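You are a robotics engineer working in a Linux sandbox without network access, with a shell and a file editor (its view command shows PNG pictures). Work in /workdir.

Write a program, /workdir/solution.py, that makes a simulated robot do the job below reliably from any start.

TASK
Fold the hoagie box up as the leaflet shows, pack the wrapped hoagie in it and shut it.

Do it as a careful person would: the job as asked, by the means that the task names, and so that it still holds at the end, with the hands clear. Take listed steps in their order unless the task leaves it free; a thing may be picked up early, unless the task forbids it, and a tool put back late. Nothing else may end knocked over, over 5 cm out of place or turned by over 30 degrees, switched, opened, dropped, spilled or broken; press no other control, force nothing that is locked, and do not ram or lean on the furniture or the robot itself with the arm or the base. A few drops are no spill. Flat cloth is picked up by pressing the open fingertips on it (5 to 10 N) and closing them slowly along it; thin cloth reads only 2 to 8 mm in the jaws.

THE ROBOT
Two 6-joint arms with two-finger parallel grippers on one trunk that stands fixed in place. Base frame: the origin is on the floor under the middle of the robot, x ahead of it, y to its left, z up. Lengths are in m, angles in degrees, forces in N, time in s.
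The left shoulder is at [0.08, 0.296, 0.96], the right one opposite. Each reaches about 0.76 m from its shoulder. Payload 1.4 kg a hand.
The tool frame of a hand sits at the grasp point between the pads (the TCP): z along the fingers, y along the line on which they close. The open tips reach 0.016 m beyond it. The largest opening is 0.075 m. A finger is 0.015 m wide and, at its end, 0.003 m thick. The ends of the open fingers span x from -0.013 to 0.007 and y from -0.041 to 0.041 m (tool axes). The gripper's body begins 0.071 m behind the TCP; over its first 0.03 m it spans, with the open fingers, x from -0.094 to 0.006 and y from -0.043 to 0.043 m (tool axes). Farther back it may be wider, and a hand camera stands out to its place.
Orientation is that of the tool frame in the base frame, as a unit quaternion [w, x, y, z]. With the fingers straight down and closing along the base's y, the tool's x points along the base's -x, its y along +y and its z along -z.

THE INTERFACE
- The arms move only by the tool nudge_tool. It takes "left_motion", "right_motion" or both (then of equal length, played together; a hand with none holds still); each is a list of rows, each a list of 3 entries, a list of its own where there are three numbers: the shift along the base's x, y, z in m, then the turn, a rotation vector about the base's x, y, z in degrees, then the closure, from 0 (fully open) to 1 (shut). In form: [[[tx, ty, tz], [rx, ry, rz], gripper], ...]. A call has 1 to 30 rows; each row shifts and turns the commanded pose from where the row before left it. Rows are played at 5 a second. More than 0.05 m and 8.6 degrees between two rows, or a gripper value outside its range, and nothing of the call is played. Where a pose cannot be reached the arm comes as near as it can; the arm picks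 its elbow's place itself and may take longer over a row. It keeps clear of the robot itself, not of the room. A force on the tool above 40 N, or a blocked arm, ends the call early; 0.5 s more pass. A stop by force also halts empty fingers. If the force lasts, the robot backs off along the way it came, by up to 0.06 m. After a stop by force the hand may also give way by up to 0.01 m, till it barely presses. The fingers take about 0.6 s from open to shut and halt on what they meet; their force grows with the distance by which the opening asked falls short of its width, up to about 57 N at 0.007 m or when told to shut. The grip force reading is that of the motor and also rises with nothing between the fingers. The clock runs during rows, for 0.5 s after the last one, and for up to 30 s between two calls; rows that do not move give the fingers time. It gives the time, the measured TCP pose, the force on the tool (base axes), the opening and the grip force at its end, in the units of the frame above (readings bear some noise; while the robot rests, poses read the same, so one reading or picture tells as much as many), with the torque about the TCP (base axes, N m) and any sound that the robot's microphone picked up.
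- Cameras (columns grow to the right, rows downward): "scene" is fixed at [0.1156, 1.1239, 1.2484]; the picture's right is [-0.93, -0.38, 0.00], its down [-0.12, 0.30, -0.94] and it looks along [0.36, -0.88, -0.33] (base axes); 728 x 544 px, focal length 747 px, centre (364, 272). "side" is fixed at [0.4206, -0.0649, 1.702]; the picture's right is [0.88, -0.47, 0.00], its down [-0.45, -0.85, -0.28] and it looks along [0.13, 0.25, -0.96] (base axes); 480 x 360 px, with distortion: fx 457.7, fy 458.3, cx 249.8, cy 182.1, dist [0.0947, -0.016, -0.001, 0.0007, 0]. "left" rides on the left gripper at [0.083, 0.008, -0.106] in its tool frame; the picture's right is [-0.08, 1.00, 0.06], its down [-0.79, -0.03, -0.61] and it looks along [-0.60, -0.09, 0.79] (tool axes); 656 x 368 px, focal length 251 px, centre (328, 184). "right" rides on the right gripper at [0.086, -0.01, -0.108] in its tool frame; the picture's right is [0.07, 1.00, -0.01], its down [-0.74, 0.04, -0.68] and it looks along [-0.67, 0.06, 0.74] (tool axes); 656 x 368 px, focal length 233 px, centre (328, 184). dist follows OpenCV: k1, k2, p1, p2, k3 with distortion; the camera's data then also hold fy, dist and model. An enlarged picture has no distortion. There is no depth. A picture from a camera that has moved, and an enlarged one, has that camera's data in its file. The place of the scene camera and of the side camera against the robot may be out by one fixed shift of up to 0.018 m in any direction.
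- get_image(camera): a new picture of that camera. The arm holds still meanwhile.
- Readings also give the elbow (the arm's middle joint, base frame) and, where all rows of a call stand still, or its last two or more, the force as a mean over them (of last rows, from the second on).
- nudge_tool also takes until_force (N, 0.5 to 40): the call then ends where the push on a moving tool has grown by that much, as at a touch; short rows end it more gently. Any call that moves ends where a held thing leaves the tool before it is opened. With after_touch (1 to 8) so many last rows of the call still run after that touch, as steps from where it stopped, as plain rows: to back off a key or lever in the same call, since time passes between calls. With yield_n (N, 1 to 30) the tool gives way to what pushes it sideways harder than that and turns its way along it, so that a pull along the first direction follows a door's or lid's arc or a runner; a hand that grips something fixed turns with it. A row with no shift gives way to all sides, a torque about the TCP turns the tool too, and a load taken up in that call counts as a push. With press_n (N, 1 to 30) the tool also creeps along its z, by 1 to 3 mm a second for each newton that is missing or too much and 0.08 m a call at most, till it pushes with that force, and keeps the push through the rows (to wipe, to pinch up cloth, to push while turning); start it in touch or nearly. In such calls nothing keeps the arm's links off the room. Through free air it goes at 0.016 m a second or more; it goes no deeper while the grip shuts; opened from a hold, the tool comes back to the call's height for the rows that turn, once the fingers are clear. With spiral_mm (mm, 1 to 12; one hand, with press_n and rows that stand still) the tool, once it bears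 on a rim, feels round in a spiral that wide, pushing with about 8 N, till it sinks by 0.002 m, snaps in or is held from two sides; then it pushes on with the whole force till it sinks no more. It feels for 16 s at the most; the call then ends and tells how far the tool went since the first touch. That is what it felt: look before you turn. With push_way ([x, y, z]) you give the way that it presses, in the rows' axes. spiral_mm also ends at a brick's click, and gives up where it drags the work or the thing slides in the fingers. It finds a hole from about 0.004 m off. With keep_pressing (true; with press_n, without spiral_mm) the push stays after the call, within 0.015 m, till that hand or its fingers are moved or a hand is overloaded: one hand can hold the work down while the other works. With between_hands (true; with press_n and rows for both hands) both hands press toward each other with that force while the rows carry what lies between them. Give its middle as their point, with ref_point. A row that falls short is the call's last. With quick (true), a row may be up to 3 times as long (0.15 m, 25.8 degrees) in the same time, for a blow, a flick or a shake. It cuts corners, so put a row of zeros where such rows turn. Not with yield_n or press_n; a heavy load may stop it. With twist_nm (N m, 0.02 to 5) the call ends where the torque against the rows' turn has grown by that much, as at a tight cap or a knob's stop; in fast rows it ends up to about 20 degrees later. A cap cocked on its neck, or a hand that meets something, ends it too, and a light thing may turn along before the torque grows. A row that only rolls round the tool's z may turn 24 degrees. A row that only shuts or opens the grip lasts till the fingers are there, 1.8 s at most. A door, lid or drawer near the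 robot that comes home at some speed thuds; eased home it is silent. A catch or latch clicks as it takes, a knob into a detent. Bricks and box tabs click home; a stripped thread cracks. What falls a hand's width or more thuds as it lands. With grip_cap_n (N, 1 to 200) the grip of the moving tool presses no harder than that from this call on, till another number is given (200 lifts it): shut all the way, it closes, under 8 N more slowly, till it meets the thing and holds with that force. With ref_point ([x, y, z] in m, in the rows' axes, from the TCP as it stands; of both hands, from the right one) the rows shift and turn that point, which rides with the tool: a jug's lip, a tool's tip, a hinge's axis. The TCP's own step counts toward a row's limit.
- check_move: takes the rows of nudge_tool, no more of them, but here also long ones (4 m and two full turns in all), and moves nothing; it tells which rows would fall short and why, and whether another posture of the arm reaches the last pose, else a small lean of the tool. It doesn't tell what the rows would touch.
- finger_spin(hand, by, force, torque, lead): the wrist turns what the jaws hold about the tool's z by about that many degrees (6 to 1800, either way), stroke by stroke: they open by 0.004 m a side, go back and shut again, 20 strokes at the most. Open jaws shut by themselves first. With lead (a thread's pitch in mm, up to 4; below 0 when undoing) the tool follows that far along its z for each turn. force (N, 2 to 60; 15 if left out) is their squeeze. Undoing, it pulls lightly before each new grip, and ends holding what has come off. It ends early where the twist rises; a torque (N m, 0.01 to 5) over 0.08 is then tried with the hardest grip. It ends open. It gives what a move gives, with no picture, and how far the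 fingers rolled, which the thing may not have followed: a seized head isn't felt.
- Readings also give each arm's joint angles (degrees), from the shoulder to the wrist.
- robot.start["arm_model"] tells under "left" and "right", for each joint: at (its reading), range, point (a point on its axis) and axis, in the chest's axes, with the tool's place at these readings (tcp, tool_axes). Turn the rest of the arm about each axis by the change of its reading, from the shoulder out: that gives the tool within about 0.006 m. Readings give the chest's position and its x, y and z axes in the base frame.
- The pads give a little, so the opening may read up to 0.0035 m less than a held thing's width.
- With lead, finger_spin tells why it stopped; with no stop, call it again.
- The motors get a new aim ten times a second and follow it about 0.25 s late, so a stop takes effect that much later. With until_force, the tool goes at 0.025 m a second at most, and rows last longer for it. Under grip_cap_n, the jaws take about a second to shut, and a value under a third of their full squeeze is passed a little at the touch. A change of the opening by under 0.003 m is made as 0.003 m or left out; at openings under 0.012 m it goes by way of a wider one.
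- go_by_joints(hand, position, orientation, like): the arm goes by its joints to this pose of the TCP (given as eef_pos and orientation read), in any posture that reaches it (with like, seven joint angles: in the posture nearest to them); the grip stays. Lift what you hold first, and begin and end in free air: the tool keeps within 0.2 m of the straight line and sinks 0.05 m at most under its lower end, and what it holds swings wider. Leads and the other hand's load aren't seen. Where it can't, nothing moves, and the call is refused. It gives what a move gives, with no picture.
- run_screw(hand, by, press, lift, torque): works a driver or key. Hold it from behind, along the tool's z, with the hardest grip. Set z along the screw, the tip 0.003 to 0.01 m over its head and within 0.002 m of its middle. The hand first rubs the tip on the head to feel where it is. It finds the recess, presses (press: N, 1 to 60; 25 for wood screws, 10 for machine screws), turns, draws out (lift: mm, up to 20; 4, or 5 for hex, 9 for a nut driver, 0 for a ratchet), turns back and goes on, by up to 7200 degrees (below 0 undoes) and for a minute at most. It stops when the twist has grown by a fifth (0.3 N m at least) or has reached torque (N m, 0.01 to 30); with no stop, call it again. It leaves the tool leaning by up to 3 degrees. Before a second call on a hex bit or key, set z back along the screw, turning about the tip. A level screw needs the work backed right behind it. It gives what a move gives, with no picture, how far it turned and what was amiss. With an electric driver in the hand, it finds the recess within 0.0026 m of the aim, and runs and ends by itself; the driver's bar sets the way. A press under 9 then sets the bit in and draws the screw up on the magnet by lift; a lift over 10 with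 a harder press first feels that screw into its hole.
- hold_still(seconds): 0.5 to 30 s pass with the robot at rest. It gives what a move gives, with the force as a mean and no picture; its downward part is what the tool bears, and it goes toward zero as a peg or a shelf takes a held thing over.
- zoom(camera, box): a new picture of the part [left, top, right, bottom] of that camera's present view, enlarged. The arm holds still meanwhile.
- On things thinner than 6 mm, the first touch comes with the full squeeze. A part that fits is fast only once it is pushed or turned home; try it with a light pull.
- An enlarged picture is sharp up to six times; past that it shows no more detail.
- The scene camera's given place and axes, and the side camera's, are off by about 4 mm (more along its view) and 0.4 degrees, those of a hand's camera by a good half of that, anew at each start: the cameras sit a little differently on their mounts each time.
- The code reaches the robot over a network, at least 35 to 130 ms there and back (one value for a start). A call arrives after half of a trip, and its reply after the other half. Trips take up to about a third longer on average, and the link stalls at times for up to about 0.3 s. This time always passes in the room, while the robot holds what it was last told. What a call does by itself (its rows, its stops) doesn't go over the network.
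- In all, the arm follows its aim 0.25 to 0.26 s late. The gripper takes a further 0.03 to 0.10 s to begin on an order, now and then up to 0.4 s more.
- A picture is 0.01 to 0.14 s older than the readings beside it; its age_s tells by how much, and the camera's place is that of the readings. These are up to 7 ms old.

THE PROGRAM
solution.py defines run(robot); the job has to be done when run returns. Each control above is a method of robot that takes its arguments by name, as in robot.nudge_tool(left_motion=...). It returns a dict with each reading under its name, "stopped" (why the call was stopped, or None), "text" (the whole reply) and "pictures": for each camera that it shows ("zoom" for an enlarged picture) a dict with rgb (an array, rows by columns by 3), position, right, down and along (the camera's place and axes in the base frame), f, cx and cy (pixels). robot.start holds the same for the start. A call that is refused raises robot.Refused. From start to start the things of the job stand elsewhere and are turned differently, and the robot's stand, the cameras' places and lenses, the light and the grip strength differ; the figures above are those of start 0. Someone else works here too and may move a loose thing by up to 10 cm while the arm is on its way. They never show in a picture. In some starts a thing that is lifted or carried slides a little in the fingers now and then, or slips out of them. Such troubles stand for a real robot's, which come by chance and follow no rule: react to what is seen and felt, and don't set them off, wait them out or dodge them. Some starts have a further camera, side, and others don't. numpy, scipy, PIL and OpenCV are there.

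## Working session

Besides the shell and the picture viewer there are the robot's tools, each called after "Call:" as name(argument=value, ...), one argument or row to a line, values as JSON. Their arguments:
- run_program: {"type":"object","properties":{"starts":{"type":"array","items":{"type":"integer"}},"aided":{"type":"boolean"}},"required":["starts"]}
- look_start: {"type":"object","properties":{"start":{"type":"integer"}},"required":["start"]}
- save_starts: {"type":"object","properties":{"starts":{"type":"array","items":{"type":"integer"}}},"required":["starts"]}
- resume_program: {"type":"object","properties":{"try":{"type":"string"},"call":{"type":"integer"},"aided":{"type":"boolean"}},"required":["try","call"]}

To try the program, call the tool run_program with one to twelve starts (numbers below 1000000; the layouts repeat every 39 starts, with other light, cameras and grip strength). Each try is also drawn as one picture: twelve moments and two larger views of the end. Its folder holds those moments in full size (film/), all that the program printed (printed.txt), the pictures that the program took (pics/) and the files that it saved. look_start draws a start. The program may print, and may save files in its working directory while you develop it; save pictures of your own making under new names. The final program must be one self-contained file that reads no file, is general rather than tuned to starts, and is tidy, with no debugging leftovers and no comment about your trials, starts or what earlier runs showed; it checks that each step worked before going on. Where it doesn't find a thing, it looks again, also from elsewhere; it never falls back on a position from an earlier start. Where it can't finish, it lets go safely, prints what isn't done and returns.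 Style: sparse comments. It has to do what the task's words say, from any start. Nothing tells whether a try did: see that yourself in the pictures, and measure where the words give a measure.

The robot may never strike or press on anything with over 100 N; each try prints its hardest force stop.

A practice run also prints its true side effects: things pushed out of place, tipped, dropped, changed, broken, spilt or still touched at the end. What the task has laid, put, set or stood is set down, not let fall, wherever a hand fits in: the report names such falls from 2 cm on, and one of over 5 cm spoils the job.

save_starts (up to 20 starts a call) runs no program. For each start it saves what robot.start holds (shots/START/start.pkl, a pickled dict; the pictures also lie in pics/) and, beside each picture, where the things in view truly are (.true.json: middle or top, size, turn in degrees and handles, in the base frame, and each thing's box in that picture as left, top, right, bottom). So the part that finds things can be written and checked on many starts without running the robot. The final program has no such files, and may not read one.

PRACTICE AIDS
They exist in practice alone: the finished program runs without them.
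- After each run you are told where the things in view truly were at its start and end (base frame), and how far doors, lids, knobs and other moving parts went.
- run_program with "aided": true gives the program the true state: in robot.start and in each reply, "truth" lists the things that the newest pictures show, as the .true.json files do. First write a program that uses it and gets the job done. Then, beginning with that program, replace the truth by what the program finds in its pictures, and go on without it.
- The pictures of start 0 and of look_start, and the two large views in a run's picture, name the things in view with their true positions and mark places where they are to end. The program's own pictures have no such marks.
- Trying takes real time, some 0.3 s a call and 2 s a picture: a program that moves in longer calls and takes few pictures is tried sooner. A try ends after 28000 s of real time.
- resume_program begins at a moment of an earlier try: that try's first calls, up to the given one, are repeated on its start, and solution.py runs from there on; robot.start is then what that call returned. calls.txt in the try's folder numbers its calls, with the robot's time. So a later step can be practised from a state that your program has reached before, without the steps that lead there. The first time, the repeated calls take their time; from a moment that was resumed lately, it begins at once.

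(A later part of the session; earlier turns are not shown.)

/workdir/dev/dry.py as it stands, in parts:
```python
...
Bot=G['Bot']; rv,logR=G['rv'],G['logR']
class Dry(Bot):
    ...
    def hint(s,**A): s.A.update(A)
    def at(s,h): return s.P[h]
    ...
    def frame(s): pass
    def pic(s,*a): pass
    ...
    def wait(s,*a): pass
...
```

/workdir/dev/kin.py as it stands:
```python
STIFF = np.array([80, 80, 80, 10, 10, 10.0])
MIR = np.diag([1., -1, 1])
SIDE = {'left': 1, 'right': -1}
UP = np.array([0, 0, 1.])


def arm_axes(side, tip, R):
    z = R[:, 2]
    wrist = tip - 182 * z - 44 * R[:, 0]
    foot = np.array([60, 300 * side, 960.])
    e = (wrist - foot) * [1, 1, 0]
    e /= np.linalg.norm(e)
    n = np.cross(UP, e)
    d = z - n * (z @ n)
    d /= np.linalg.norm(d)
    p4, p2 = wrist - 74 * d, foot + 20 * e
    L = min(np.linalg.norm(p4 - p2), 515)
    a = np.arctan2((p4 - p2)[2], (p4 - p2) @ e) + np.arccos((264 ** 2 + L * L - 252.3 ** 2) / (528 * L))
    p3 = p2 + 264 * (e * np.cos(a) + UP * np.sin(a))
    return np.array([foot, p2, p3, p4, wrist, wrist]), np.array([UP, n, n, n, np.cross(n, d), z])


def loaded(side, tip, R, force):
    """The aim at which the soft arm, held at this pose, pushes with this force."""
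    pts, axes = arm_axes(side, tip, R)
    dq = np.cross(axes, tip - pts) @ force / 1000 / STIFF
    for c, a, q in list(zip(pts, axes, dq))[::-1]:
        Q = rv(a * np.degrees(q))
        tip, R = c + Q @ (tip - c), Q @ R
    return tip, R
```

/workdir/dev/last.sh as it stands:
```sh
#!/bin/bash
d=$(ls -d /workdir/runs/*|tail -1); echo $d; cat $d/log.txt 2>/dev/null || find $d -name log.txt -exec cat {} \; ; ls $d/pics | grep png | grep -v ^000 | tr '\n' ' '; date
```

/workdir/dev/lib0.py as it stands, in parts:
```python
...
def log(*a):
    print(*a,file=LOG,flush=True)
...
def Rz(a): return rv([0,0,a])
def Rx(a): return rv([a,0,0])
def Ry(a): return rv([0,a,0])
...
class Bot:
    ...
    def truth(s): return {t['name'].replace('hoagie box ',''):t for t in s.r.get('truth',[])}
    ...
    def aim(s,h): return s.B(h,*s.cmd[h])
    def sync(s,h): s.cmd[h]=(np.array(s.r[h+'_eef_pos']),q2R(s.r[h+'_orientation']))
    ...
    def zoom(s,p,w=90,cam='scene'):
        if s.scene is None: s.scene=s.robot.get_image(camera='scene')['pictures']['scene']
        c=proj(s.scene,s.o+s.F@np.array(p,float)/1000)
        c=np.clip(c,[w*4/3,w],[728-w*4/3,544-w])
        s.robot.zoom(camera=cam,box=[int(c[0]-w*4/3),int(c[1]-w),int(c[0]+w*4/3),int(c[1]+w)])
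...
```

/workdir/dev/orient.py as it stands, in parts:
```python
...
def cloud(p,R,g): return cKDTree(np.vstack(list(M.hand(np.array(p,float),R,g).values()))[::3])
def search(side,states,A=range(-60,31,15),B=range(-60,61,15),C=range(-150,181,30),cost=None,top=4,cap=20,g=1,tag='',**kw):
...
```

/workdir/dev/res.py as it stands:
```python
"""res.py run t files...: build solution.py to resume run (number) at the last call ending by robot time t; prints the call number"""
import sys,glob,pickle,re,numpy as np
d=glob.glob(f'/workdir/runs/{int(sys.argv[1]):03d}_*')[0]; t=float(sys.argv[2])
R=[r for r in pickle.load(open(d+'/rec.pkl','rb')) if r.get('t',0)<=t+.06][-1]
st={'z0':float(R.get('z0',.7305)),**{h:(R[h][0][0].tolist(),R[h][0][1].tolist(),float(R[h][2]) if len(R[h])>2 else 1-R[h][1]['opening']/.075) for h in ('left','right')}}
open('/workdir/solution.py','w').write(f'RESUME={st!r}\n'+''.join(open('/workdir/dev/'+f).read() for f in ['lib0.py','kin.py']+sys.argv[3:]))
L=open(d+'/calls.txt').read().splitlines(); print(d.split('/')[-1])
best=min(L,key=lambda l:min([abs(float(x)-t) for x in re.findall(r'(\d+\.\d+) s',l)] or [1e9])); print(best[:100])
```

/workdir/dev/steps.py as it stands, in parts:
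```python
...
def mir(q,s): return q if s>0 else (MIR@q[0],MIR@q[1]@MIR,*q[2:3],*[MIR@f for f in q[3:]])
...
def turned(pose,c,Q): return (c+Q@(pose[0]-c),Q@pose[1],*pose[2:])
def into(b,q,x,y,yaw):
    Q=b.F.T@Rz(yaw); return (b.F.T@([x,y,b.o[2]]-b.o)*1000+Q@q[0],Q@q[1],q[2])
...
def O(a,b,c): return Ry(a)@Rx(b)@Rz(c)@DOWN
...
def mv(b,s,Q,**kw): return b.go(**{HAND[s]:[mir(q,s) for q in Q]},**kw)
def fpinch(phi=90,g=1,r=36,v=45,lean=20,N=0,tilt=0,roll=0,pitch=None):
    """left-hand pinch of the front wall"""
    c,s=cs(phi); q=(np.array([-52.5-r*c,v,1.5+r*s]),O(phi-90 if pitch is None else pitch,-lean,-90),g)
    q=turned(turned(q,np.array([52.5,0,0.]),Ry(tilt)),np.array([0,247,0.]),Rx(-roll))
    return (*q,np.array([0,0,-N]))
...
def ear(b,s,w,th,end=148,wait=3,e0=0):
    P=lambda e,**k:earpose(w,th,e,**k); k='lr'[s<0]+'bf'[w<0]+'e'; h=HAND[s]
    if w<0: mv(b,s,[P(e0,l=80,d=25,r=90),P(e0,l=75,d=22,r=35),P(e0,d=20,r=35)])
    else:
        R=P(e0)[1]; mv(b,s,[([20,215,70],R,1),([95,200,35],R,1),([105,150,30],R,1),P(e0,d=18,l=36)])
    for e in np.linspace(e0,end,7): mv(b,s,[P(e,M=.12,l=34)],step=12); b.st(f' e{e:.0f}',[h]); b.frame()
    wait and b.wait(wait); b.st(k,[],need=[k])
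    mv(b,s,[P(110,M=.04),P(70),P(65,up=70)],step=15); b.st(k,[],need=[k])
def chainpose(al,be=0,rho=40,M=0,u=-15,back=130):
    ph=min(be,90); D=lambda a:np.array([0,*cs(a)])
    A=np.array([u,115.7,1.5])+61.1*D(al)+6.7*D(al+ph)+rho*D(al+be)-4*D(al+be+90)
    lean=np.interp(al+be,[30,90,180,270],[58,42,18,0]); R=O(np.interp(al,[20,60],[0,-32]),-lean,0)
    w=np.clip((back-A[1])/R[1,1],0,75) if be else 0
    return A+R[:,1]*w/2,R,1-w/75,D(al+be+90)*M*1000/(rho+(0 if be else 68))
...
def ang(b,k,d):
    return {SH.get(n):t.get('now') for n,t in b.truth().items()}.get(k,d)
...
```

```bash
cd /workdir
cat runs/043_start10/log.txt | cut -c1-190 | tail -16; tail -14 runs/043_start10/solution.py
```

```text
press6 t150.2 L[-7 110 65] d[-24 7 -19] f[-1 0 9] | F=90.5 B=77.4 Lid=-0.7 lfe=97.1 lbe=90.6 lo=83.6 lt=67.1 li=42.7 lw=-3.2 | box[0 0 1] y-85 t0
press12 t151.6 L[-9 108 60] d[-48 20 -29] f[0 -0 11] | F=90.5 B=77.9 Lid=-0.7 lfe=97.1 lbe=97.0 lo=87.9 lt=54.8 li=66.7 lw=-3.2 | box[0 0 1] y-85 t0
press20 t153.4 L[-37 115 34] d[-53 28 -18] f[3 -4 4] | F=90.9 B=78.4 Lid=-0.7 lfe=91.3 lbe=89.2 lo=89.2 lt=62.1 li=104.1 lw=-3.2 | box[-2 1 1] y-84 t0
back t162.2 L[-8 105 64] d[1 -6 3] f[-1 1 1] | F=91.1 B=78.9 Lid=-0.6 lfe=91.1 lbe=85.7 lo=74.7 lt=42.3 li=70.2 lw=-3.2 | box[-3 2 1] y-83 t0
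100 t163.6 L[-6 102 54] d[-26 13 -16] f[2 -2 3] | F=91.1 B=80.3 Lid=-0.6 lfe=91.1 lbe=104.3 lo=85.1 lt=32.2 li=84.1 lw=-3.2 | box[-3 2 1] y-83 t0
125 t164.8 L[-6 99 51] d[-27 25 -24] f[-3 -3 9] | F=91.0 B=82.4 Lid=-0.6 lfe=96.7 lbe=115.4 lo=90.6 lt=25.5 li=92.2 lw=-3.2 | box[-3 2 1] y-83 t0
150 t166.5 L[1 97 51] d[-16 8 -16] f[-4 3 11] | F=90.8 B=81.4 Lid=-0.6 lfe=115.4 lbe=103.5 lo=91.1 li=122.8 lw=-3.2 | box[1 1 1] y-84 t0
   STOP stopped in row 1 (left hand): the held thing left the tool; the commanded pose is now the measured one
180 t170.4 L[2 109 36] d[0 -0 0] f[1 1 -1] | F=90.9 B=81.5 Lid=-0.6 lfe=90.2 lbe=90.0 lo=90.5 lt=53.3 li=122.6 lw=-3.2 | box[2 -0 1] y-84 t0
0.012
drag8 t172.3 L[-1 111 34] d[-37 12 -19] f[1 -0 3] | F=90.9 B=81.5 Lid=-0.6 lfe=90.0 lbe=90.0 lo=90.4 lt=58.5 li=120.7 lw=-3.2 | box[2 -0 1] y-84 t0
0.0101
drag16 t173.9 L[-3 111 32] d[-66 23 -32] f[1 0 12] | F=90.9 B=81.5 Lid=-0.6 lfe=90.0 lbe=90.0 lo=90.4 lt=60.2 li=119.4 lw=-3.2 | box[1 -0 1] y-84 t0
0.0099
full t176.8 L[-5 112 28] d[-79 28 -44] f[-1 3 23] | F=90.9 B=81.5 Lid=-0.6 lfe=89.9 lbe=90.0 lo=90.4 lt=59.3 li=120.2 lw=-3.2 | box[1 -0 1] y-84 t0
0.0087
    b=Bot(robot); b.pic('side'); b.frame(); go(b)
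def go(b):
    s=1; R=O(-27,-12,0); R0=O(-27,0,0)
    b.go(right=[fgrip(0,93,N=10)]); b.st('F',[])
    A=lambda v,z,w,f:(np.array([-10,v,z])+R[:,1]*w/2,R,1-w/75,np.array(f,float))
    mv(b,s,[A(75,75,55,[0,0,0]),A(100,72,25,[0,0,0])],step=8); b.st('slid',['left'])
    for N in (6,12,20): mv(b,s,[A(100,64,25,[0,-1,-N])],step=8); b.st(f'press{N}',['left'])
    b.wait(4); b.zoom([0,110,60],50); b.pic('right')
    mv(b,s,[A(100,72,25,[0,0,0]),A(72,72,55,[0,0,0])],step=8); b.st('back',['left'])
    for e in (100,125,150): q=chainpose(90,e,M=.15*(e<130),back=np.interp(e,[110,150],[127,120]),rho=32); mv(b,s,[q],step=12); b.st(str(e),['left'])
    p=np.array([-8,112,34.])
    mv(b,s,[(p,R0,1)],step=12,grip_cap_n=12); b.wait(1); b.st('180',['left']); log(b.r['left_opening'])
    for N in (8,16): mv(b,s,[(p,R0,1,np.array([0,0,-N]))],step=8); b.st(f'drag{N}',['left']); log(b.r['left_opening'])
    mv(b,s,[(p-[0,0,10],R0,1,np.array([0,0,-20]))],step=8,grip_cap_n=200); b.wait(1); b.st('full',['left']); log(b.r['left_opening']); b.pic('right')
```

```bash
cd /workdir && python3 - <<'E'
s=open('dev/steps.py').read()
s=s.replace("""    for e in np.linspace(e0,end,7): mv(b,s,[P(e,M=.12,l=34)],step=12); b.st(f' e{e:.0f}',[h]); b.frame()
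""","""    mv(b,s,[P(e,M=.12,l=34) for e in np.linspace(e0,end,7)],step=10)
""")
open('dev/steps.py','w').write(s)
E
cat > dev/side.py <<'E'
def holder(b,s):
    G=mir((*b.at(HAND[-s]),1),s); F0=ang(b,'F',88)
    def H(F=88,N=0,roll=0,tilt=0,up=0):
        q=turned(G,np.array([-52.5,0,1.5]),Ry(F-F0)); q=turned(turned(q,np.array([52.5,0,0.]),Ry(tilt)),np.array([0,-180,0.]),Rx(roll))
        return mir((q[0]+[0,0,up],q[1],1,np.array([0,0,-N])),s)
    return H
def chain(b,s):
    h=HAND[s]; o=HAND[-s]; H=holder(b,s); P=chainpinch; R=Rz(12)@P(0,36)[1]
    b.go(**{h:[mir(q,s) for q in (([-20,250,100],R,.3),([-30,280,40],R,.3))],o:[H(roll=7,tilt=4,N=-1)]}); b.st('lifted',[])
    mv(b,s,[([-20,228,34],R,.3),([-20,218,42],R,.3)],step=15); mv(b,s,[([-20,218,42],R,1)]); b.st('pinch',[h]); log(b.r[h+'_opening'])
    assert b.r[h+'_opening']>.001 or not b.r['t']
    b.go(**{h:[mir(P(30,M=.15,u=-20),s)],o:[H(N=3)]},step=8); b.go(**{o:[H(N=22)]},step=10); b.st('down',[h]); b.frame()
    mv(b,s,[P(a,M=.15,u=-20) for a in (50,75)],step=15); b.wait(2); b.st('68',[h])
    mv(b,s,[P(45,u=-20),P(45,g=.4,u=-20)]); mv(b,s,[P(45,g=.4,back=45,u=-20)]); b.st('off',[]); b.frame(); b.hint(**{h[0]+'o':25})
    q=chainpose(15); mv(b,s,[(q[0]+[0,45,10],q[1],1),q])
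    mv(b,s,[chainpose(a,M=.15) for a in (35,50,65,80,90)],step=15); b.st('90',[]); assert ang(b,h[0]+'o',90)>70
    C=lambda e,**k:chainpose(90,e,M=.15,back=np.interp(e,[110,150],[128,120]),**k)
    mv(b,s,[C(e) for e in (20,45,70,90,110,130,155)],step=12); b.st('roll',[h]); R=C(180)[1]
    for i in range(3):
        mv(b,s,[([-15,112,24],R,1)],grip_cap_n=8); b.st('cap',[h]); log(b.r[h+'_opening'])
        if not b.r['stopped']: break
    for z,N in ((16,6),(10,10)):
        mv(b,s,[([-15,112,z],R,1,np.array([0,0,-N]))],step=6); b.st(f'z{z}',[h])
        if 'heard' in b.r: break
    mv(b,s,[([-15,112,20],R,.5)],grip_cap_n=200); mv(b,s,[([-30,112,100],R,.5)]); b.st('loose',[]); assert ang(b,h[0]+'o',90)>80
    b.hint(**{h[0]+k:90 for k in ('o','t','i','fe','be')})
E
cat > dev/e26.py <<'E'
def run(robot):
    b=Bot(robot); b.pic('side'); b.frame(); go(b)
def go(b):
    b.hint(B=88,F=88,Lid=-10,lfe=90,lbe=90,lo=90,lt=90,li=90,rbe=-35)
    R=chainpose(90,180)[1]; p,Q=b.at('right')
    b.go(left=[([-15,112,20],R,.5),([-30,112,100],R,.5)],right=[(p,Q,1),(p,Q,.5)],grip_cap_n=200)
    b.go(left=[fpinch(88,.4,r=105)],right=[(p+[0,-20,60],Q,.5)]); b.st('free',[]); b.frame()
    b.go(left=[fpinch(88,.4)],right=[([-80,-290,120],O(8,20,-20),1)]); b.go(left=[fpinch(88)]); b.st('pinch',['left']); log(b.r['left_opening'])
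    q=fpinch(88,r=38)[:3]; b.go(left=[q,into(b,q,.41,0,0)],step=15); b.st('carried',['left']); b.pic('side'); b.frame(); log(b.o)
    if not b.r['t']: b.o[:2]=.41,0; b.P['left']=q[:2]; b.P['right']=(np.array([-80,-200,120.]),O(8,20,-20))
    s=-1; H=holder(b,s); b.go(left=[H(N=22)],step=10); b.st('N',['left']); b.frame()
    ear(b,s,-1,88,end=124); b.hint(rfe=80)
    mv(b,s,[([-20,210,110],O(-10,-40,50),1)]); b.frame()
    ear(b,s,1,88,end=128,e0=-38); b.hint(rbe=80); assert ang(b,'rbe',80)>65; b.frame()
    chain(b,s)
    p,Q=b.at('left'); b.go(left=[(p,Q,1),(p,Q,.5)]); b.go(left=[(p+[-20,20,70],Q,.5)]); b.st('end',[])
E
python3 dev/dry.py .427 .104 -1 'go(b)' steps.py walls.py side.py e26.py; python3 dev/res.py 51 199.7 steps.py walls.py side.py e26.py
```

```text
2 go 7 [R j4 -93 @1.0]
051_start10
108 199.7 s nudge_tool
```

```bash
cd /workdir && sed -i 's/right=\[(p+\[0,-20,60\],Q,.5)\]/right=[(p+[0,-20,45],Q,.5)]/' dev/e26.py; python3 dev/res.py 51 199.7 steps.py walls.py side.py e26.py
```

```text
051_start10
108 199.7 s nudge_tool
```

Call:
resume_program(
  try="051_start10",
  call=108,
  aided=true,
)

```text
start 10: the program crashed; ended at 244 s after 17 calls; force stops 0; side effects: hoagie box front is still touched; picture: runs/052_start10/film.png
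truly, at the start (base frame, m): hoagie box middle [0.439, 0.093, 0.732], turned -92.0 degrees; wrapped hoagie middle [0.616, -0.139, 0.753], turned -10.0 degrees; hoagie box inside top [0.443, 0.093, 0.733], turned -92.0 degrees; hoagie box right front ear middle [0.353, -0.04, 0.732], turned to -0.0 degrees (shut 90.0, open 0.0); hoagie box right inner wall middle [0.432, -0.12, 0.732], turned to 0.0 degrees (shut 90.0, open 0.0); hoagie box right wall top middle [0.433, -0.087, 0.732], turned to 0.0 degrees (shut 90.0, open 0.0); hoagie box right outer wall middle [0.435, -0.053, 0.732], turned to 0.0 degrees (shut 90.0, open 0.0); hoagie box left front ear middle [0.362, 0.231, 0.732], turned to -0.0 degrees (shut 90.0, open 0.0); hoagie box front wall middle [0.357, 0.096, 0.732], turned to -0.0 degrees (shut 90.0, open 0.0); hoagie box left outer wall middle [0.444, 0.24, 0.732], turned to -0.0 degrees (shut 90.0, open 0.0); hoagie box right back ear middle [0.516, -0.045, 0.732], turned to 0.0 degrees (shut 90.0, open 0.0); hoagie box left wall top middle [0.445, 0.273, 0.732], turned to 0.0 degrees (shut 90.0, open 0.0); hoagie box left inner wall middle [0.446, 0.307, 0.732], turned to 0.0 degrees (shut 90.0, open 0.0); hoagie box left back ear middle [0.525, 0.226, 0.732], turned to 0.0 degrees (shut 90.0, open 0.0); hoagie box back wall middle [0.522, 0.09, 0.732], turned to -0.0 degrees (shut 90.0, open 0.0); hoagie box right lid wing middle [0.6, -0.039, 0.732], turned to 0.0 degrees (shut 90.0, open 0.0)
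truly, at the end (base frame, m): hoagie box middle [0.399, 0.005, 0.732], turned -94.0 degrees; wrapped hoagie middle [0.616, -0.139, 0.753], turned -10.0 degrees; hoagie box inside top [0.403, 0.005, 0.734], turned -94.0 degrees; hoagie box front wall middle [0.345, 0.009, 0.762], turned to 88.7 degrees (shut 90.0, open 0.0); hoagie box right lid wing middle [0.45, -0.126, 0.844], turned to -1.3 degrees (shut 90.0, open 0.0); hoagie box left front ear middle [0.377, 0.119, 0.761], turned to 89.5 degrees (shut 90.0, open 0.0); hoagie box right back ear middle [0.438, -0.134, 0.761], turned to 4.8 degrees (shut 90.0, open 0.0); hoagie box left inner wall middle [0.407, 0.114, 0.764], turned to 99.5 degrees (shut 90.0, open 0.0); hoagie box left wall top middle [0.407, 0.117, 0.794], turned to 79.7 degrees (shut 90.0, open 0.0); hoagie box left outer wall middle [0.407, 0.121, 0.763], turned to 89.6 degrees (shut 90.0, open 0.0); hoagie box right wall top middle [0.385, -0.175, 0.733], turned to 0.1 degrees (shut 90.0, open 0.0); hoagie box right inner wall middle [0.383, -0.208, 0.733], turned to 0.0 degrees (shut 90.0, open 0.0); hoagie box right outer wall middle [0.388, -0.141, 0.732], turned to 0.4 degrees (shut 90.0, open 0.0); hoagie box right front ear middle [0.351, -0.122, 0.761], turned to 39.7 degrees (shut 90.0, open 0.0); hoagie box left back ear middle [0.436, 0.115, 0.761], turned to 89.5 degrees (shut 90.0, open 0.0); hoagie box back wall middle [0.45, 0.001, 0.763], turned to 91.3 degrees (shut 90.0, open 0.0)
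truly, parts that move: hoagie box right front ear turns from 90 (shut) to 0 (open) degrees: -0 at the start, -0 to 39.8 on the way, 39.7 at the end; hoagie box right inner wall turns from 90 (shut) to 0 (open) degrees: 0 at the start, 0 to 0 on the way, 0 at the end; hoagie box right wall top turns from 90 (shut) to 0 (open) degrees: 0 at the start, 0 to 0.2 on the way, 0.1 at the end; hoagie box right outer wall turns from 90 (shut) to 0 (open) degrees: 0 at the start, 0 to 0.8 on the way, 0.4 at the end; hoagie box left front ear turns from 90 (shut) to 0 (open) degrees: -0 at the start, -0 to 90 on the way, 89.5 at the end; hoagie box front wall turns from 90 (shut) to 0 (open) degrees: -0 at the start, -0 to 88.7 on the way, 88.7 at the end; hoagie box left outer wall turns from 90 (shut) to 0 (open) degrees: -0 at the start, -0 to 90.4 on the way, 89.6 at the end; hoagie box right back ear turns from 90 (shut) to 0 (open) degrees: 0 at the start, -35.6 to 22.5 on the way, 4.8 at the end
Traceback (most recent call last):
  File "solution.py", line 306, in run
    b=Bot(robot); b.pic('side'); b.frame(); go(b)
                                            ~~^^^
  File "solution.py", line 318, in go
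    ear(b,s,1,88,end=128,e0=-38); b.hint(rbe=80); assert ang(b,'rbe',80)>65; b.frame()
                                                         ^^^^^^^^^^^^^^^^^^
AssertionError
```

```bash
cd /workdir && dev/last.sh
```

```text
/workdir/runs/052_start10
   SHORT left  row 12 (row 12: the arm would meet the other arm; short by 0.005 m and 8.0 degrees)
   SHORT right row 12 (row 12: the arm would meet the other arm; short by 0.004 m and 0.0 degrees)
free t205.3 | F=87.7 B=87.9 Lid=-10.4 lfe=89.4 rfe=1.4 lbe=89.4 rbe=-35.3 lo=89.6 lt=79.7 li=99.5 lw=-3.2 | box[9 16 1] y-91 t0
pinch t209.8 L[-61 34 37] d[7 11 0] f[-0 -0 0] | F=88.3 Lid=-10.8 | box[-7 -5 1] y-96 t0
0.0025
carried t212.4 L[-90 -83 39] d[11 7 1] f[-2 1 -1] |  | box[-32 -120 2] y-95 t0
[0 0 1]
N t215.0 L[-64 33 35] d[-46 44 -42] f[0 3 21] |  | box[-1 -1 1] y-95 t0
rfe t226.4 | rfe=39.8 | box[1 1 1] y-94 t0
rfe t228.9 |  | box[1 1 1] y-94 t0
rbe t241.4 | F=87.8 B=91.2 rbe=22.5 rw=2.3 | box[-0 5 1] y-93 t0
rbe t243.8 | F=88.7 rbe=4.8 ro=0.4 rw=-1.3 | box[-3 4 1] y-94 t0
148_side.png 155_side.png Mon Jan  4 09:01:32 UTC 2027
```

```bash
cd /workdir
cat > /tmp/s2.py <<'E'
import sys; sys.path.insert(0,'/workdir/dev')
from orient import *
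oth=cloud([-52.5,-60,36],O(0,20,90),1)
for lw,Lid in ((0,-12),(30,-15)):
    S=[((u,v,30),{'F':90,'B':90,'Lid':Lid,'lw':lw,'lbe':e,'lfe':fe}) for u,v,e in ((100,138,-38),(52,138,20),(26,138,70),(26,112,110),(26,90,150)) for fe in (0,)]
    search(1,S[1:],A=range(-60,1,10),B=range(-65,-4,10),C=range(-120,121,30),skip=('lbe',),other=oth,tag=str(lw),top=7,near=0,xs=(390,420),y=0)
    search(1,S[:2],A=range(-60,1,10),B=range(-65,-4,10),C=range(-120,121,30),skip=('lbe',),other=oth,tag=str(lw),top=7,near=0,xs=(390,420),y=0,cost=lambda R:np.linalg.norm(R-O(-35,-45,80))*5)
E
time python3 /tmp/s2.py
```

```text
0 (-30,-35,90) lfe 16 s16 | (-20,-45,-120) lfe 16 s16 | (-40,-45,60) lfe 16 s16 | (-30,-25,90) lfe 15 s15 | (-20,-35,90) lw 14 s14 | (-20,-35,-120) lw 14 s14 | (-30,-45,-90) lfe 14 s14
0 (-20,-45,60) lw 22 s18 | (-30,-45,60) B 22 s18 | (-30,-35,60) lw 20 s18 | (-40,-45,60) B 22 s17 | (-30,-35,90) li 18 s16 | (-10,-45,60) table 18 s16 | (-10,-55,30) table 22 s16
30 (-50,-45,60) lfe 13 s13 | (-50,-55,60) li 13 s13 | (-60,-55,60) li 12 s12 | (-40,-65,30) lw 11 s11 | (-40,-55,60) li 10 s10 | (-40,-45,60) lw 10 s10 | (-60,-45,60) lfe 10 s10
30 (-20,-45,60) lw 21 s18 | (-30,-45,60) B 22 s18 | (-50,-25,90) lfe 20 s17 | (-40,-45,60) B 22 s17 | (-40,-35,60) B 21 s17 | (0,-45,30) B 23 s16 | (-10,-55,30) table 22 s16
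real	0m39.981s
user	0m40.021s
sys	0m0.064s
```

```bash
cd /workdir && cat >> dev/side.py <<'E'
def servo(b,s,Q,n=3,tol=2.5,cor=None,lim=22,step=10):
    h=HAND[s]; cor=np.zeros(3) if cor is None else cor
    for i in range(n):
        mv(b,s,[(np.array(q[0],float)+cor,*q[1:]) for q in (Q if i==0 else Q[-1:])],step=step)
        e=Q[-1][0]-mir(b.at(h),s)[0] if b.r['t'] else np.zeros(3)
        if np.linalg.norm(e)<tol: break
        cor=cor+e*.9; cor*=min(1,lim/np.linalg.norm(cor))
    return cor
def ear(b,s,w,wait=3,dv=20):
    k='lr'[s<0]+'bf'[w<0]+'e'; h=HAND[s]; A=np.array
    R0,R1=(O(8,-20,90),)*2 if w<0 else (O(-25,-45,60),O(-42,-45,60))
    P=lambda a,v,R,f=(0,0),z=32:(A([w*(52.5-a),112.4+v,z]),R,1,A([-w*f[0],f[1],0.]))
    if w<0: mv(b,s,[P(-22,60,R0,z=90),P(-22,34,R0)])
    else: mv(b,s,[P(30,95,R0,z=70),P(-42,85,R0),P(-48,32,R0)])
    c=servo(b,s,[P(0,30,R0,(2.5,0)),P(25,28,R1,(2.5,-.5))]); b.st('  a',[h],need=[k])
    c=servo(b,s,[P(24,0,R1,(0,-3))],cor=c*.5); b.st('  b',[h])
    c=servo(b,s,[P(24,-dv,R1,(-1,-2.5))],cor=c); b.st('  c',[h]); b.wait(wait)
    mv(b,s,[P(28,0,R1,(0,-1)),P(28,22,R1),(P(28,25,R1)[0]-70*R1[:,2],R1,1)],step=15); b.st(k,[],need=[k]); b.hint(**{k:82})
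    assert ang(b,k,80)>68
E
python3 - <<'E'
s=open('/workdir/dev/e26.py').read()
a=s.index("    R=chainpose"); c=s.index("    chain(b,s)")
s=s[:a]+"    s=-1; b.off={'left':np.zeros(3),'right':np.array([-4.,0,0])}; ear(b,s,1); b.frame(); ear(b,s,-1); b.frame()\n"+s[c:]
open('/workdir/dev/e27.py','w').write(s)
E
python3 dev/dry.py .40 0 -4 'go(b)' steps.py walls.py side.py e27.py; python3 dev/res.py 52 215 steps.py walls.py side.py e27.py
```

```text
9 mv -128 [R j6 -113 @1.0]
10 mv -128 [R j6 -112 @0.3]
28 go 7 [L j4 -90 @1.0]
052_start10
116 215.0 s nudge_tool
```

Call:
resume_program(
  try="052_start10",
  call=116,
  aided=true,
)

```text
start 10: the program crashed; ended at 255 s after 25 calls; force stops 0; side effects: hoagie box front is still touched; picture: runs/053_start10/film.png
truly, at the start (base frame, m): hoagie box middle [0.439, 0.093, 0.732], turned -92.0 degrees; wrapped hoagie middle [0.616, -0.139, 0.753], turned -10.0 degrees; hoagie box inside top [0.443, 0.093, 0.733], turned -92.0 degrees; hoagie box right front ear middle [0.353, -0.04, 0.732], turned to -0.0 degrees (shut 90.0, open 0.0); hoagie box right inner wall middle [0.432, -0.12, 0.732], turned to 0.0 degrees (shut 90.0, open 0.0); hoagie box right wall top middle [0.433, -0.087, 0.732], turned to 0.0 degrees (shut 90.0, open 0.0); hoagie box right outer wall middle [0.435, -0.053, 0.732], turned to 0.0 degrees (shut 90.0, open 0.0); hoagie box left front ear middle [0.362, 0.231, 0.732], turned to -0.0 degrees (shut 90.0, open 0.0); hoagie box front wall middle [0.357, 0.096, 0.732], turned to -0.0 degrees (shut 90.0, open 0.0); hoagie box left outer wall middle [0.444, 0.24, 0.732], turned to -0.0 degrees (shut 90.0, open 0.0); hoagie box right back ear middle [0.516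, -0.045, 0.732], turned to 0.0 degrees (shut 90.0, open 0.0); hoagie box left wall top middle [0.445, 0.273, 0.732], turned to 0.0 degrees (shut 90.0, open 0.0); hoagie box left inner wall middle [0.446, 0.307, 0.732], turned to 0.0 degrees (shut 90.0, open 0.0); hoagie box left back ear middle [0.525, 0.226, 0.732], turned to 0.0 degrees (shut 90.0, open 0.0); hoagie box back wall middle [0.522, 0.09, 0.732], turned to -0.0 degrees (shut 90.0, open 0.0); hoagie box right lid wing middle [0.6, -0.039, 0.732], turned to 0.0 degrees (shut 90.0, open 0.0)
truly, at the end (base frame, m): hoagie box middle [0.401, 0.0, 0.732], turned -95.0 degrees; wrapped hoagie middle [0.616, -0.139, 0.753], turned -10.0 degrees; hoagie box inside top [0.405, 0.0, 0.733], turned -95.0 degrees; hoagie box front wall middle [0.348, 0.005, 0.762], turned to 88.0 degrees (shut 90.0, open 0.0); hoagie box right lid wing middle [0.453, -0.131, 0.843], turned to 0.0 degrees (shut 90.0, open 0.0); hoagie box left front ear middle [0.38, 0.115, 0.762], turned to 89.5 degrees (shut 90.0, open 0.0); hoagie box left inner wall middle [0.41, 0.109, 0.764], turned to 99.5 degrees (shut 90.0, open 0.0); hoagie box left wall top middle [0.41, 0.113, 0.793], turned to 79.7 degrees (shut 90.0, open 0.0); hoagie box left outer wall middle [0.41, 0.116, 0.763], turned to 89.6 degrees (shut 90.0, open 0.0); hoagie box right front ear middle [0.351, -0.127, 0.761], turned to 35.9 degrees (shut 90.0, open 0.0); hoagie box right back ear middle [0.422, -0.116, 0.761], turned to 83.7 degrees (shut 90.0, open 0.0); hoagie box back wall middle [0.453, -0.004, 0.763], turned to 90.0 degrees (shut 90.0, open 0.0); hoagie box right outer wall middle [0.39, -0.146, 0.732], turned to 0.2 degrees (shut 90.0, open 0.0);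 hoagie box right wall top middle [0.387, -0.179, 0.732], turned to 0.1 degrees (shut 90.0, open 0.0); hoagie box lid middle [0.463, -0.004, 0.843], turned to -10.8 degrees (shut 90.0, open 0.0); hoagie box right inner wall middle [0.384, -0.213, 0.732], turned to 0.0 degrees (shut 90.0, open 0.0)
truly, parts that move: hoagie box right front ear turns from 90 (shut) to 0 (open) degrees: -0 at the start, -0 to 35.9 on the way, 35.9 at the end; hoagie box right inner wall turns from 90 (shut) to 0 (open) degrees: 0 at the start, 0 to 0 on the way, 0 at the end; hoagie box right wall top turns from 90 (shut) to 0 (open) degrees: 0 at the start, 0 to 0.1 on the way, 0.1 at the end; hoagie box right outer wall turns from 90 (shut) to 0 (open) degrees: 0 at the start, 0 to 0.7 on the way, 0.2 at the end; hoagie box left front ear turns from 90 (shut) to 0 (open) degrees: -0 at the start, -0 to 89.5 on the way, 89.5 at the end; hoagie box front wall turns from 90 (shut) to 0 (open) degrees: -0 at the start, -0 to 88.3 on the way, 88 at the end; hoagie box left outer wall turns from 90 (shut) to 0 (open) degrees: -0 at the start, -0 to 89.6 on the way, 89.6 at the end; hoagie box right back ear turns from 90 (shut) to 0 (open) degrees: 0 at the start, -35.6 to 144.7 on the way, 83.7 at the end
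Traceback (most recent call last):
  File "solution.py", line 325, in run
    b=Bot(robot); b.pic('side'); b.frame(); go(b)
                                            ~~^^^
  File "solution.py", line 328, in go
    s=-1; b.off={'left':np.zeros(3),'right':np.array([-4.,0,0])}; ear(b,s,1); b.frame(); ear(b,s,-1); b.frame()
                                                                                         ~~~^^^^^^^^
  File "solution.py", line 323, in ear
    assert ang(b,k,80)>68
           ^^^^^^^^^^^^^^
AssertionError
```

```bash
cd /workdir && dev/last.sh
```

```text
/workdir/runs/053_start10
  a t223.4 R[25 -137 32] d[-20 -17 -15] f[-1 0 1] | F=88.1 B=90.0 lfe=89.5 rfe=1.1 lbe=89.5 rbe=62.5 lo=89.6 lt=79.7 li=99.5 | box[0 0 1] y-95 t0
  b t226.9 R[33 -105 39] d[-17 -16 -14] f[1 0 1] | rbe=115.1 | box[0 0 1] y-95 t0
  c t229.6 R[33 -87 37] d[-12 -15 -10] f[-0 -0 -0] | rbe=144.6 | box[0 0 1] y-95 t0
rbe t235.6 | rbe=83.7 | box[0 0 1] y-95 t0
  a t243.1 R[-10 -129 41] d[-14 -17 -14] f[1 -1 -0] | rfe=35.9 | box[-0 1 1] y-94 t0
  b t246.6 R[-21 -99 44] d[-15 -17 -18] f[-1 0 1] |  | box[-0 1 1] y-94 t0
  c t249.4 R[-25 -83 40] d[-15 -17 -17] f[-2 0 1] | Lid=-10.8 | box[0 0 1] y-95 t0
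rfe t255.4 |  | box[0 0 1] y-95 t0
159_side.png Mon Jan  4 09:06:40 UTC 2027
```

```bash
cd /workdir
sed -i "s/s=-1; b.off={'left':np.zeros(3),'right':np.array(\[-4.,0,0\])};/s=-1; b.r['t'] and b.sync('right');/" dev/e27.py; sed -i "s/b.go(left=\[(p+\[-20,20,70\],Q,.5)\])/b.go(left=[(p+[-10,20,55],Q,.5)])/" dev/e27.py; python3 dev/res.py 52 215 steps.py walls.py side.py e27.py
```

```text
052_start10
116 215.0 s nudge_tool
```

Call:
resume_program(
  try="052_start10",
  call=116,
  aided=true,
)

```text
start 10: the program ran to its end; ended at 288 s after 42 calls; force stops 0; side effects: hoagie box right side is still touched; hoagie box right inner is still touched; picture: runs/054_start10/film.png
truly, at the start (base frame, m): hoagie box middle [0.439, 0.093, 0.732], turned -92.0 degrees; wrapped hoagie middle [0.616, -0.139, 0.753], turned -10.0 degrees; hoagie box inside top [0.443, 0.093, 0.733], turned -92.0 degrees; hoagie box right front ear middle [0.353, -0.04, 0.732], turned to -0.0 degrees (shut 90.0, open 0.0); hoagie box right inner wall middle [0.432, -0.12, 0.732], turned to 0.0 degrees (shut 90.0, open 0.0); hoagie box right wall top middle [0.433, -0.087, 0.732], turned to 0.0 degrees (shut 90.0, open 0.0); hoagie box right outer wall middle [0.435, -0.053, 0.732], turned to 0.0 degrees (shut 90.0, open 0.0); hoagie box left front ear middle [0.362, 0.231, 0.732], turned to -0.0 degrees (shut 90.0, open 0.0); hoagie box front wall middle [0.357, 0.096, 0.732], turned to -0.0 degrees (shut 90.0, open 0.0); hoagie box left outer wall middle [0.444, 0.24, 0.732], turned to -0.0 degrees (shut 90.0, open 0.0); hoagie box right back ear middle [0.516, -0.045, 0.732], turned to 0.0 degrees (shut 90.0, open 0.0); hoagie box left wall top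 middle [0.445, 0.273, 0.732], turned to 0.0 degrees (shut 90.0, open 0.0); hoagie box left inner wall middle [0.446, 0.307, 0.732], turned to 0.0 degrees (shut 90.0, open 0.0); hoagie box left back ear middle [0.525, 0.226, 0.732], turned to 0.0 degrees (shut 90.0, open 0.0); hoagie box back wall middle [0.522, 0.09, 0.732], turned to -0.0 degrees (shut 90.0, open 0.0); hoagie box right lid wing middle [0.6, -0.039, 0.732], turned to 0.0 degrees (shut 90.0, open 0.0)
truly, at the end (base frame, m): hoagie box middle [0.36, -0.039, 0.732], turned -100.0 degrees; wrapped hoagie middle [0.616, -0.139, 0.753], turned -10.0 degrees; hoagie box inside top [0.364, -0.04, 0.733], turned -100.0 degrees; hoagie box right front ear middle [0.31, -0.144, 0.761], turned to 89.3 degrees (shut 90.0, open 0.0); hoagie box right inner wall middle [0.342, -0.136, 0.767], turned to 81.5 degrees (shut 90.0, open 0.0); hoagie box right outer wall middle [0.339, -0.154, 0.762], turned to 88.3 degrees (shut 90.0, open 0.0); hoagie box right wall top middle [0.339, -0.151, 0.794], turned to 76.8 degrees (shut 90.0, open 0.0); hoagie box left wall top middle [0.38, 0.072, 0.793], turned to 79.7 degrees (shut 90.0, open 0.0); hoagie box left front ear middle [0.351, 0.077, 0.761], turned to 89.5 degrees (shut 90.0, open 0.0); hoagie box left inner wall middle [0.379, 0.068, 0.764], turned to 99.5 degrees (shut 90.0, open 0.0); hoagie box left outer wall middle [0.381, 0.075, 0.762], turned to 89.6 degrees (shut 90.0, open 0.0); hoagie box front wall middle [0.308, -0.029, 0.762], turned to 89.8 degrees (shut 90.0, open 0.0); hoagie box right lid wing middle [0.401, -0.175, 0.843], turned to 0.0 degrees (shut 90.0, open 0.0); hoagie box back wall middle [0.412, -0.049, 0.762], turned to 88.6 degrees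 (shut 90.0, open 0.0); hoagie box left lid wing middle [0.448, 0.074, 0.842], turned to -3.1 degrees (shut 90.0, open 0.0); hoagie box lid middle [0.424, -0.051, 0.842], turned to -11.2 degrees (shut 90.0, open 0.0)
truly, parts that move: hoagie box right front ear turns from 90 (shut) to 0 (open) degrees: -0 at the start, -0 to 143 on the way, 89.3 at the end; hoagie box right inner wall turns from 90 (shut) to 0 (open) degrees: 0 at the start, 0 to 89 on the way, 81.5 at the end; hoagie box right wall top turns from 90 (shut) to 0 (open) degrees: 0 at the start, 0 to 86 on the way, 76.8 at the end; hoagie box right outer wall turns from 90 (shut) to 0 (open) degrees: 0 at the start, -6.3 to 90.4 on the way, 88.3 at the end; hoagie box left front ear turns from 90 (shut) to 0 (open) degrees: -0 at the start, -0 to 89.5 on the way, 89.5 at the end; hoagie box front wall turns from 90 (shut) to 0 (open) degrees: -0 at the start, -0 to 91.3 on the way, 89.8 at the end; hoagie box left outer wall turns from 90 (shut) to 0 (open) degrees: -0 at the start, -0 to 89.6 on the way, 89.6 at the end; hoagie box right back ear turns from 90 (shut) to 0 (open) degrees: 0 at the start, -35.6 to 136.8 on the way, 89.3 at the end
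```

```bash
cd /workdir && dev/last.sh
```

```text
/workdir/runs/054_start10
  a t222.9 R[27 -140 32] d[-3 1 -3] f[-0 0 0] | F=87.9 B=89.3 lfe=89.5 rfe=1.1 lbe=89.5 rbe=54.1 lo=89.6 lt=79.7 li=99.5 | box[0 0 1] y-95 t0
  b t226.0 R[28 -114 32] d[1 0 -1] f[-1 0 0] | rbe=99.4 | box[0 0 1] y-95 t0
  c t227.9 R[29 -93 32] d[5 2 2] f[-1 -1 1] | rbe=136.8 | box[0 0 1] y-95 t0
rbe t234.0 | rbe=77.8 | box[0 0 1] y-95 t0
  a t241.5 R[-27 -142 29] d[4 3 -1] f[3 -0 -2] | rfe=53.2 | box[0 0 1] y-95 t0
  b t245.0 R[-27 -110 34] d[-1 5 -2] f[-2 -1 1] | rfe=112.6 | box[0 0 1] y-95 t0
  c t246.9 R[-30 -92 30] d[-3 5 -1] f[-1 -2 0] | rfe=141.4 | box[0 0 1] y-95 t0
rfe t253.0 | rfe=81.0 | box[0 0 1] y-95 t0
lifted t256.6 | F=89.7 Lid=-10.9 lw=-3.1 | box[-17 -9 18] y-97 t8
pinch t259.5 R[-22 -215 48] d[2 -3 -6] f[1 -1 0] | ro=-6.3 rt=12.7 ri=21.5 | box[-17 -9 17] y-98 t8
0.0021
down t263.2 R[-14 -214 55] d[-6 8 6] f[1 5 -3] | F=90.4 B=88.1 rfe=83.3 rbe=79.1 ro=27.1 rt=1.0 ri=3.6 | box[-16 -17 3] y-95 t1
68 t267.9 R[-25 -149 99] d[8 13 11] f[5 -0 -7] | F=91.3 rfe=88.4 rbe=87.0 ro=68.8 ri=5.8 | box[-13 -5 5] y-101 t5
off t270.9 | rfe=85.6 ro=34.4 ri=6.4 | box[-9 -3 1] y-99 t0
90 t275.6 | rfe=89.0 rbe=88.7 ro=82.8 rt=5.6 ri=10.9 | box[0 0 1] y-99 t0
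roll t278.9 R[-18 -114 29] d[-9 -21 -13] f[1 3 -1] | rfe=89.4 rbe=89.4 ro=88.9 rt=86.0 ri=79.4 | box[0 0 1] y-99 t0
cap t280.0 R[-17 -107 29] d[2 -5 -5] f[1 2 1] | ro=89.5 rt=82.6 ri=83.6 | box[0 0 1] y-99 t0
0.0197
z16 t281.8 R[-17 -108 27] d[-16 -17 -24] f[-4 -1 15] | rfe=90.0 rbe=90.0 ro=90.4 rt=78.4 ri=88.8 | box[0 0 1] y-99 t0
   SHORT right row 3 (row 3: the arm would meet the robot's body; short by 0.005 m and 1.0 degrees)
z10 t283.1 R[-17 -108 26] d[0 0 0] f[-4 -2 15] |  | box[0 0 1] y-99 t0
   SHORT right row 1 (row 1: the arm would meet the robot's body; short by 0.009 m and 0.0 degrees)
loose t285.4 | F=90.8 rfe=89.4 rbe=89.4 ro=88.9 rt=79.3 ri=87.0 | box[0 0 1] y-99 t0
end t288.4 | F=89.8 B=88.6 ro=88.3 rt=76.8 ri=81.5 | box[-11 -23 1] y-100 t0
160_side.png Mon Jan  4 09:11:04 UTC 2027
```

```bash
cd /workdir && python3 - <<'E'
s=open('/workdir/dev/side.py').read()
a=s.index("    for i in range(3):\n        mv(b,s,[([-15,112,24]"); c=s.index("def servo")
s=s[:a]+"""    click(b,s)
def click(b,s):
    h=HAND[s]; R=O(-27,0,0)
    for N in (25,8):
        for i in range(3):
            mv(b,s,[([-12,112,26],R,1)],grip_cap_n=N); b.st(f'cap{N}',[h]); log(b.r[h+'_opening'],b.r[h+'_gripper_force'])
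            if not b.r['stopped']: break
    for z,N in ((18,6),(12,8)):
        mv(b,s,[([-12,112,z],R,1,np.array([0,0,-N]))],step=6); b.st(f'z{z}',[h])
        if 'heard' in b.r: break
    mv(b,s,[([-12,112,24],R,1)]); mv(b,s,[([-12,112,24],R,.5)],grip_cap_n=200); mv(b,s,[([-20,112,90],R,.5)]); b.st('loose',[]); assert ang(b,h[0]+'o',90)>80
    b.hint(**{h[0]+k:90 for k in ('o','t','i','fe','be')})
"""+s[c:]
open('/workdir/dev/side.py','w').write(s)
E
cat > dev/e28.py <<'E'
def run(robot):
    b=Bot(robot); b.pic('side'); b.frame(); go(b)
def go(b):
    click(b,-1)
    p,Q=b.at('left'); b.go(left=[(*b.aim('left'),.2)]); b.go(left=[(p+[0,20,55],Q,.2)]); b.st('end'); b.sync('left')
    b.go(left=[([-60,230,140],O(-5,-10,-30),0)],right=[([-40,-200,140],O(-5,10,0),0)]); b.st('end'); b.pic('side'); b.zoom([0,0,60],110); log(b.truth().get('wrapped hoagie'))
E
python3 dev/res.py 54 278.9 steps.py walls.py side.py e28.py
```

```text
054_start10
151 278.9 s nudge_tool
```

Call:
resume_program(
  try="054_start10",
  call=151,
  aided=true,
)

```text
start 10: the program crashed; ended at 288 s after 8 calls; force stops 0; side effects: hoagie box front is still touched; picture: runs/055_start10/film.png
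truly, at the start (base frame, m): hoagie box middle [0.439, 0.093, 0.732], turned -92.0 degrees; wrapped hoagie middle [0.616, -0.139, 0.753], turned -10.0 degrees; hoagie box inside top [0.443, 0.093, 0.733], turned -92.0 degrees; hoagie box right front ear middle [0.353, -0.04, 0.732], turned to -0.0 degrees (shut 90.0, open 0.0); hoagie box right inner wall middle [0.432, -0.12, 0.732], turned to 0.0 degrees (shut 90.0, open 0.0); hoagie box right wall top middle [0.433, -0.087, 0.732], turned to 0.0 degrees (shut 90.0, open 0.0); hoagie box right outer wall middle [0.435, -0.053, 0.732], turned to 0.0 degrees (shut 90.0, open 0.0); hoagie box left front ear middle [0.362, 0.231, 0.732], turned to -0.0 degrees (shut 90.0, open 0.0); hoagie box front wall middle [0.357, 0.096, 0.732], turned to -0.0 degrees (shut 90.0, open 0.0); hoagie box left outer wall middle [0.444, 0.24, 0.732], turned to -0.0 degrees (shut 90.0, open 0.0); hoagie box right back ear middle [0.516, -0.045, 0.732], turned to 0.0 degrees (shut 90.0, open 0.0); hoagie box left wall top middle [0.445, 0.273, 0.732], turned to 0.0 degrees (shut 90.0, open 0.0); hoagie box left inner wall middle [0.446, 0.307, 0.732], turned to 0.0 degrees (shut 90.0, open 0.0); hoagie box left back ear middle [0.525, 0.226, 0.732], turned to 0.0 degrees (shut 90.0, open 0.0); hoagie box back wall middle [0.522, 0.09, 0.732], turned to -0.0 degrees (shut 90.0, open 0.0); hoagie box right lid wing middle [0.6, -0.039, 0.732], turned to 0.0 degrees (shut 90.0, open 0.0)
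truly, at the end (base frame, m): hoagie box middle [0.375, -0.018, 0.732], turned -99.0 degrees; wrapped hoagie middle [0.616, -0.139, 0.753], turned -10.0 degrees; hoagie box inside top [0.379, -0.019, 0.733], turned -99.0 degrees; hoagie box front wall middle [0.324, -0.01, 0.762], turned to 91.1 degrees (shut 90.0, open 0.0); hoagie box right inner wall middle [0.355, -0.143, 0.798], turned to 61.1 degrees (shut 90.0, open 0.0); hoagie box right wall top middle [0.351, -0.17, 0.783], turned to 44.8 degrees (shut 90.0, open 0.0); hoagie box right front ear middle [0.329, -0.126, 0.76], turned to 87.2 degrees (shut 90.0, open 0.0); hoagie box left front ear middle [0.365, 0.098, 0.76], turned to 89.5 degrees (shut 90.0, open 0.0); hoagie box right outer wall middle [0.354, -0.152, 0.756], turned to 50.8 degrees (shut 90.0, open 0.0); hoagie box left inner wall middle [0.393, 0.089, 0.764], turned to 99.5 degrees (shut 90.0, open 0.0); hoagie box left wall top middle [0.393, 0.093, 0.793], turned to 79.7 degrees (shut 90.0, open 0.0); hoagie box left outer wall middle [0.394, 0.096, 0.762], turned to 89.6 degrees (shut 90.0, open 0.0); hoagie box right lid wing middle [0.42, -0.154, 0.843], turned to 0.0 degrees (shut 90.0, open 0.0); hoagie box back wall middle [0.428, -0.027, 0.762], turned to 88.1 degrees (shut 90.0, open 0.0); hoagie box lid middle [0.44, -0.029, 0.842], turned to -11.0 degrees (shut 90.0, open 0.0); hoagie box left lid wing middle [0.462, 0.096, 0.842], turned to -3.1 degrees (shut 90.0, open 0.0)
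truly, parts that move: hoagie box right front ear turns from 90 (shut) to 0 (open) degrees: -0 at the start, -0 to 143 on the way, 87.2 at the end; hoagie box right inner wall turns from 90 (shut) to 0 (open) degrees: 0 at the start, 0 to 110.5 on the way, 61.1 at the end; hoagie box right wall top turns from 90 (shut) to 0 (open) degrees: 0 at the start, 0 to 86 on the way, 44.8 at the end; hoagie box right outer wall turns from 90 (shut) to 0 (open) degrees: 0 at the start, -6.3 to 90.4 on the way, 50.8 at the end; hoagie box left front ear turns from 90 (shut) to 0 (open) degrees: -0 at the start, -0 to 89.5 on the way, 89.5 at the end; hoagie box front wall turns from 90 (shut) to 0 (open) degrees: -0 at the start, -0 to 91.3 on the way, 91.1 at the end; hoagie box left outer wall turns from 90 (shut) to 0 (open) degrees: -0 at the start, -0 to 89.6 on the way, 89.6 at the end; hoagie box right back ear turns from 90 (shut) to 0 (open) degrees: 0 at the start, -35.6 to 136.8 on the way, 84.8 at the end
Traceback (most recent call last):
  File "solution.py", line 329, in run
    b=Bot(robot); b.pic('side'); b.frame(); go(b)
                                            ~~^^^
  File "solution.py", line 331, in go
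    click(b,-1)
    ~~~~~^^^^^^
  File "solution.py", line 307, in click
    mv(b,s,[([-12,112,24],R,1)]); mv(b,s,[([-12,112,24],R,.5)],grip_cap_n=200); mv(b,s,[([-20,112,90],R,.5)]); b.st('loose',[]); assert ang(b,h[0]+'o',90)>80
                                                                                                                                        ^^^^^^^^^^^^^^^^^^^^^
AssertionError
```

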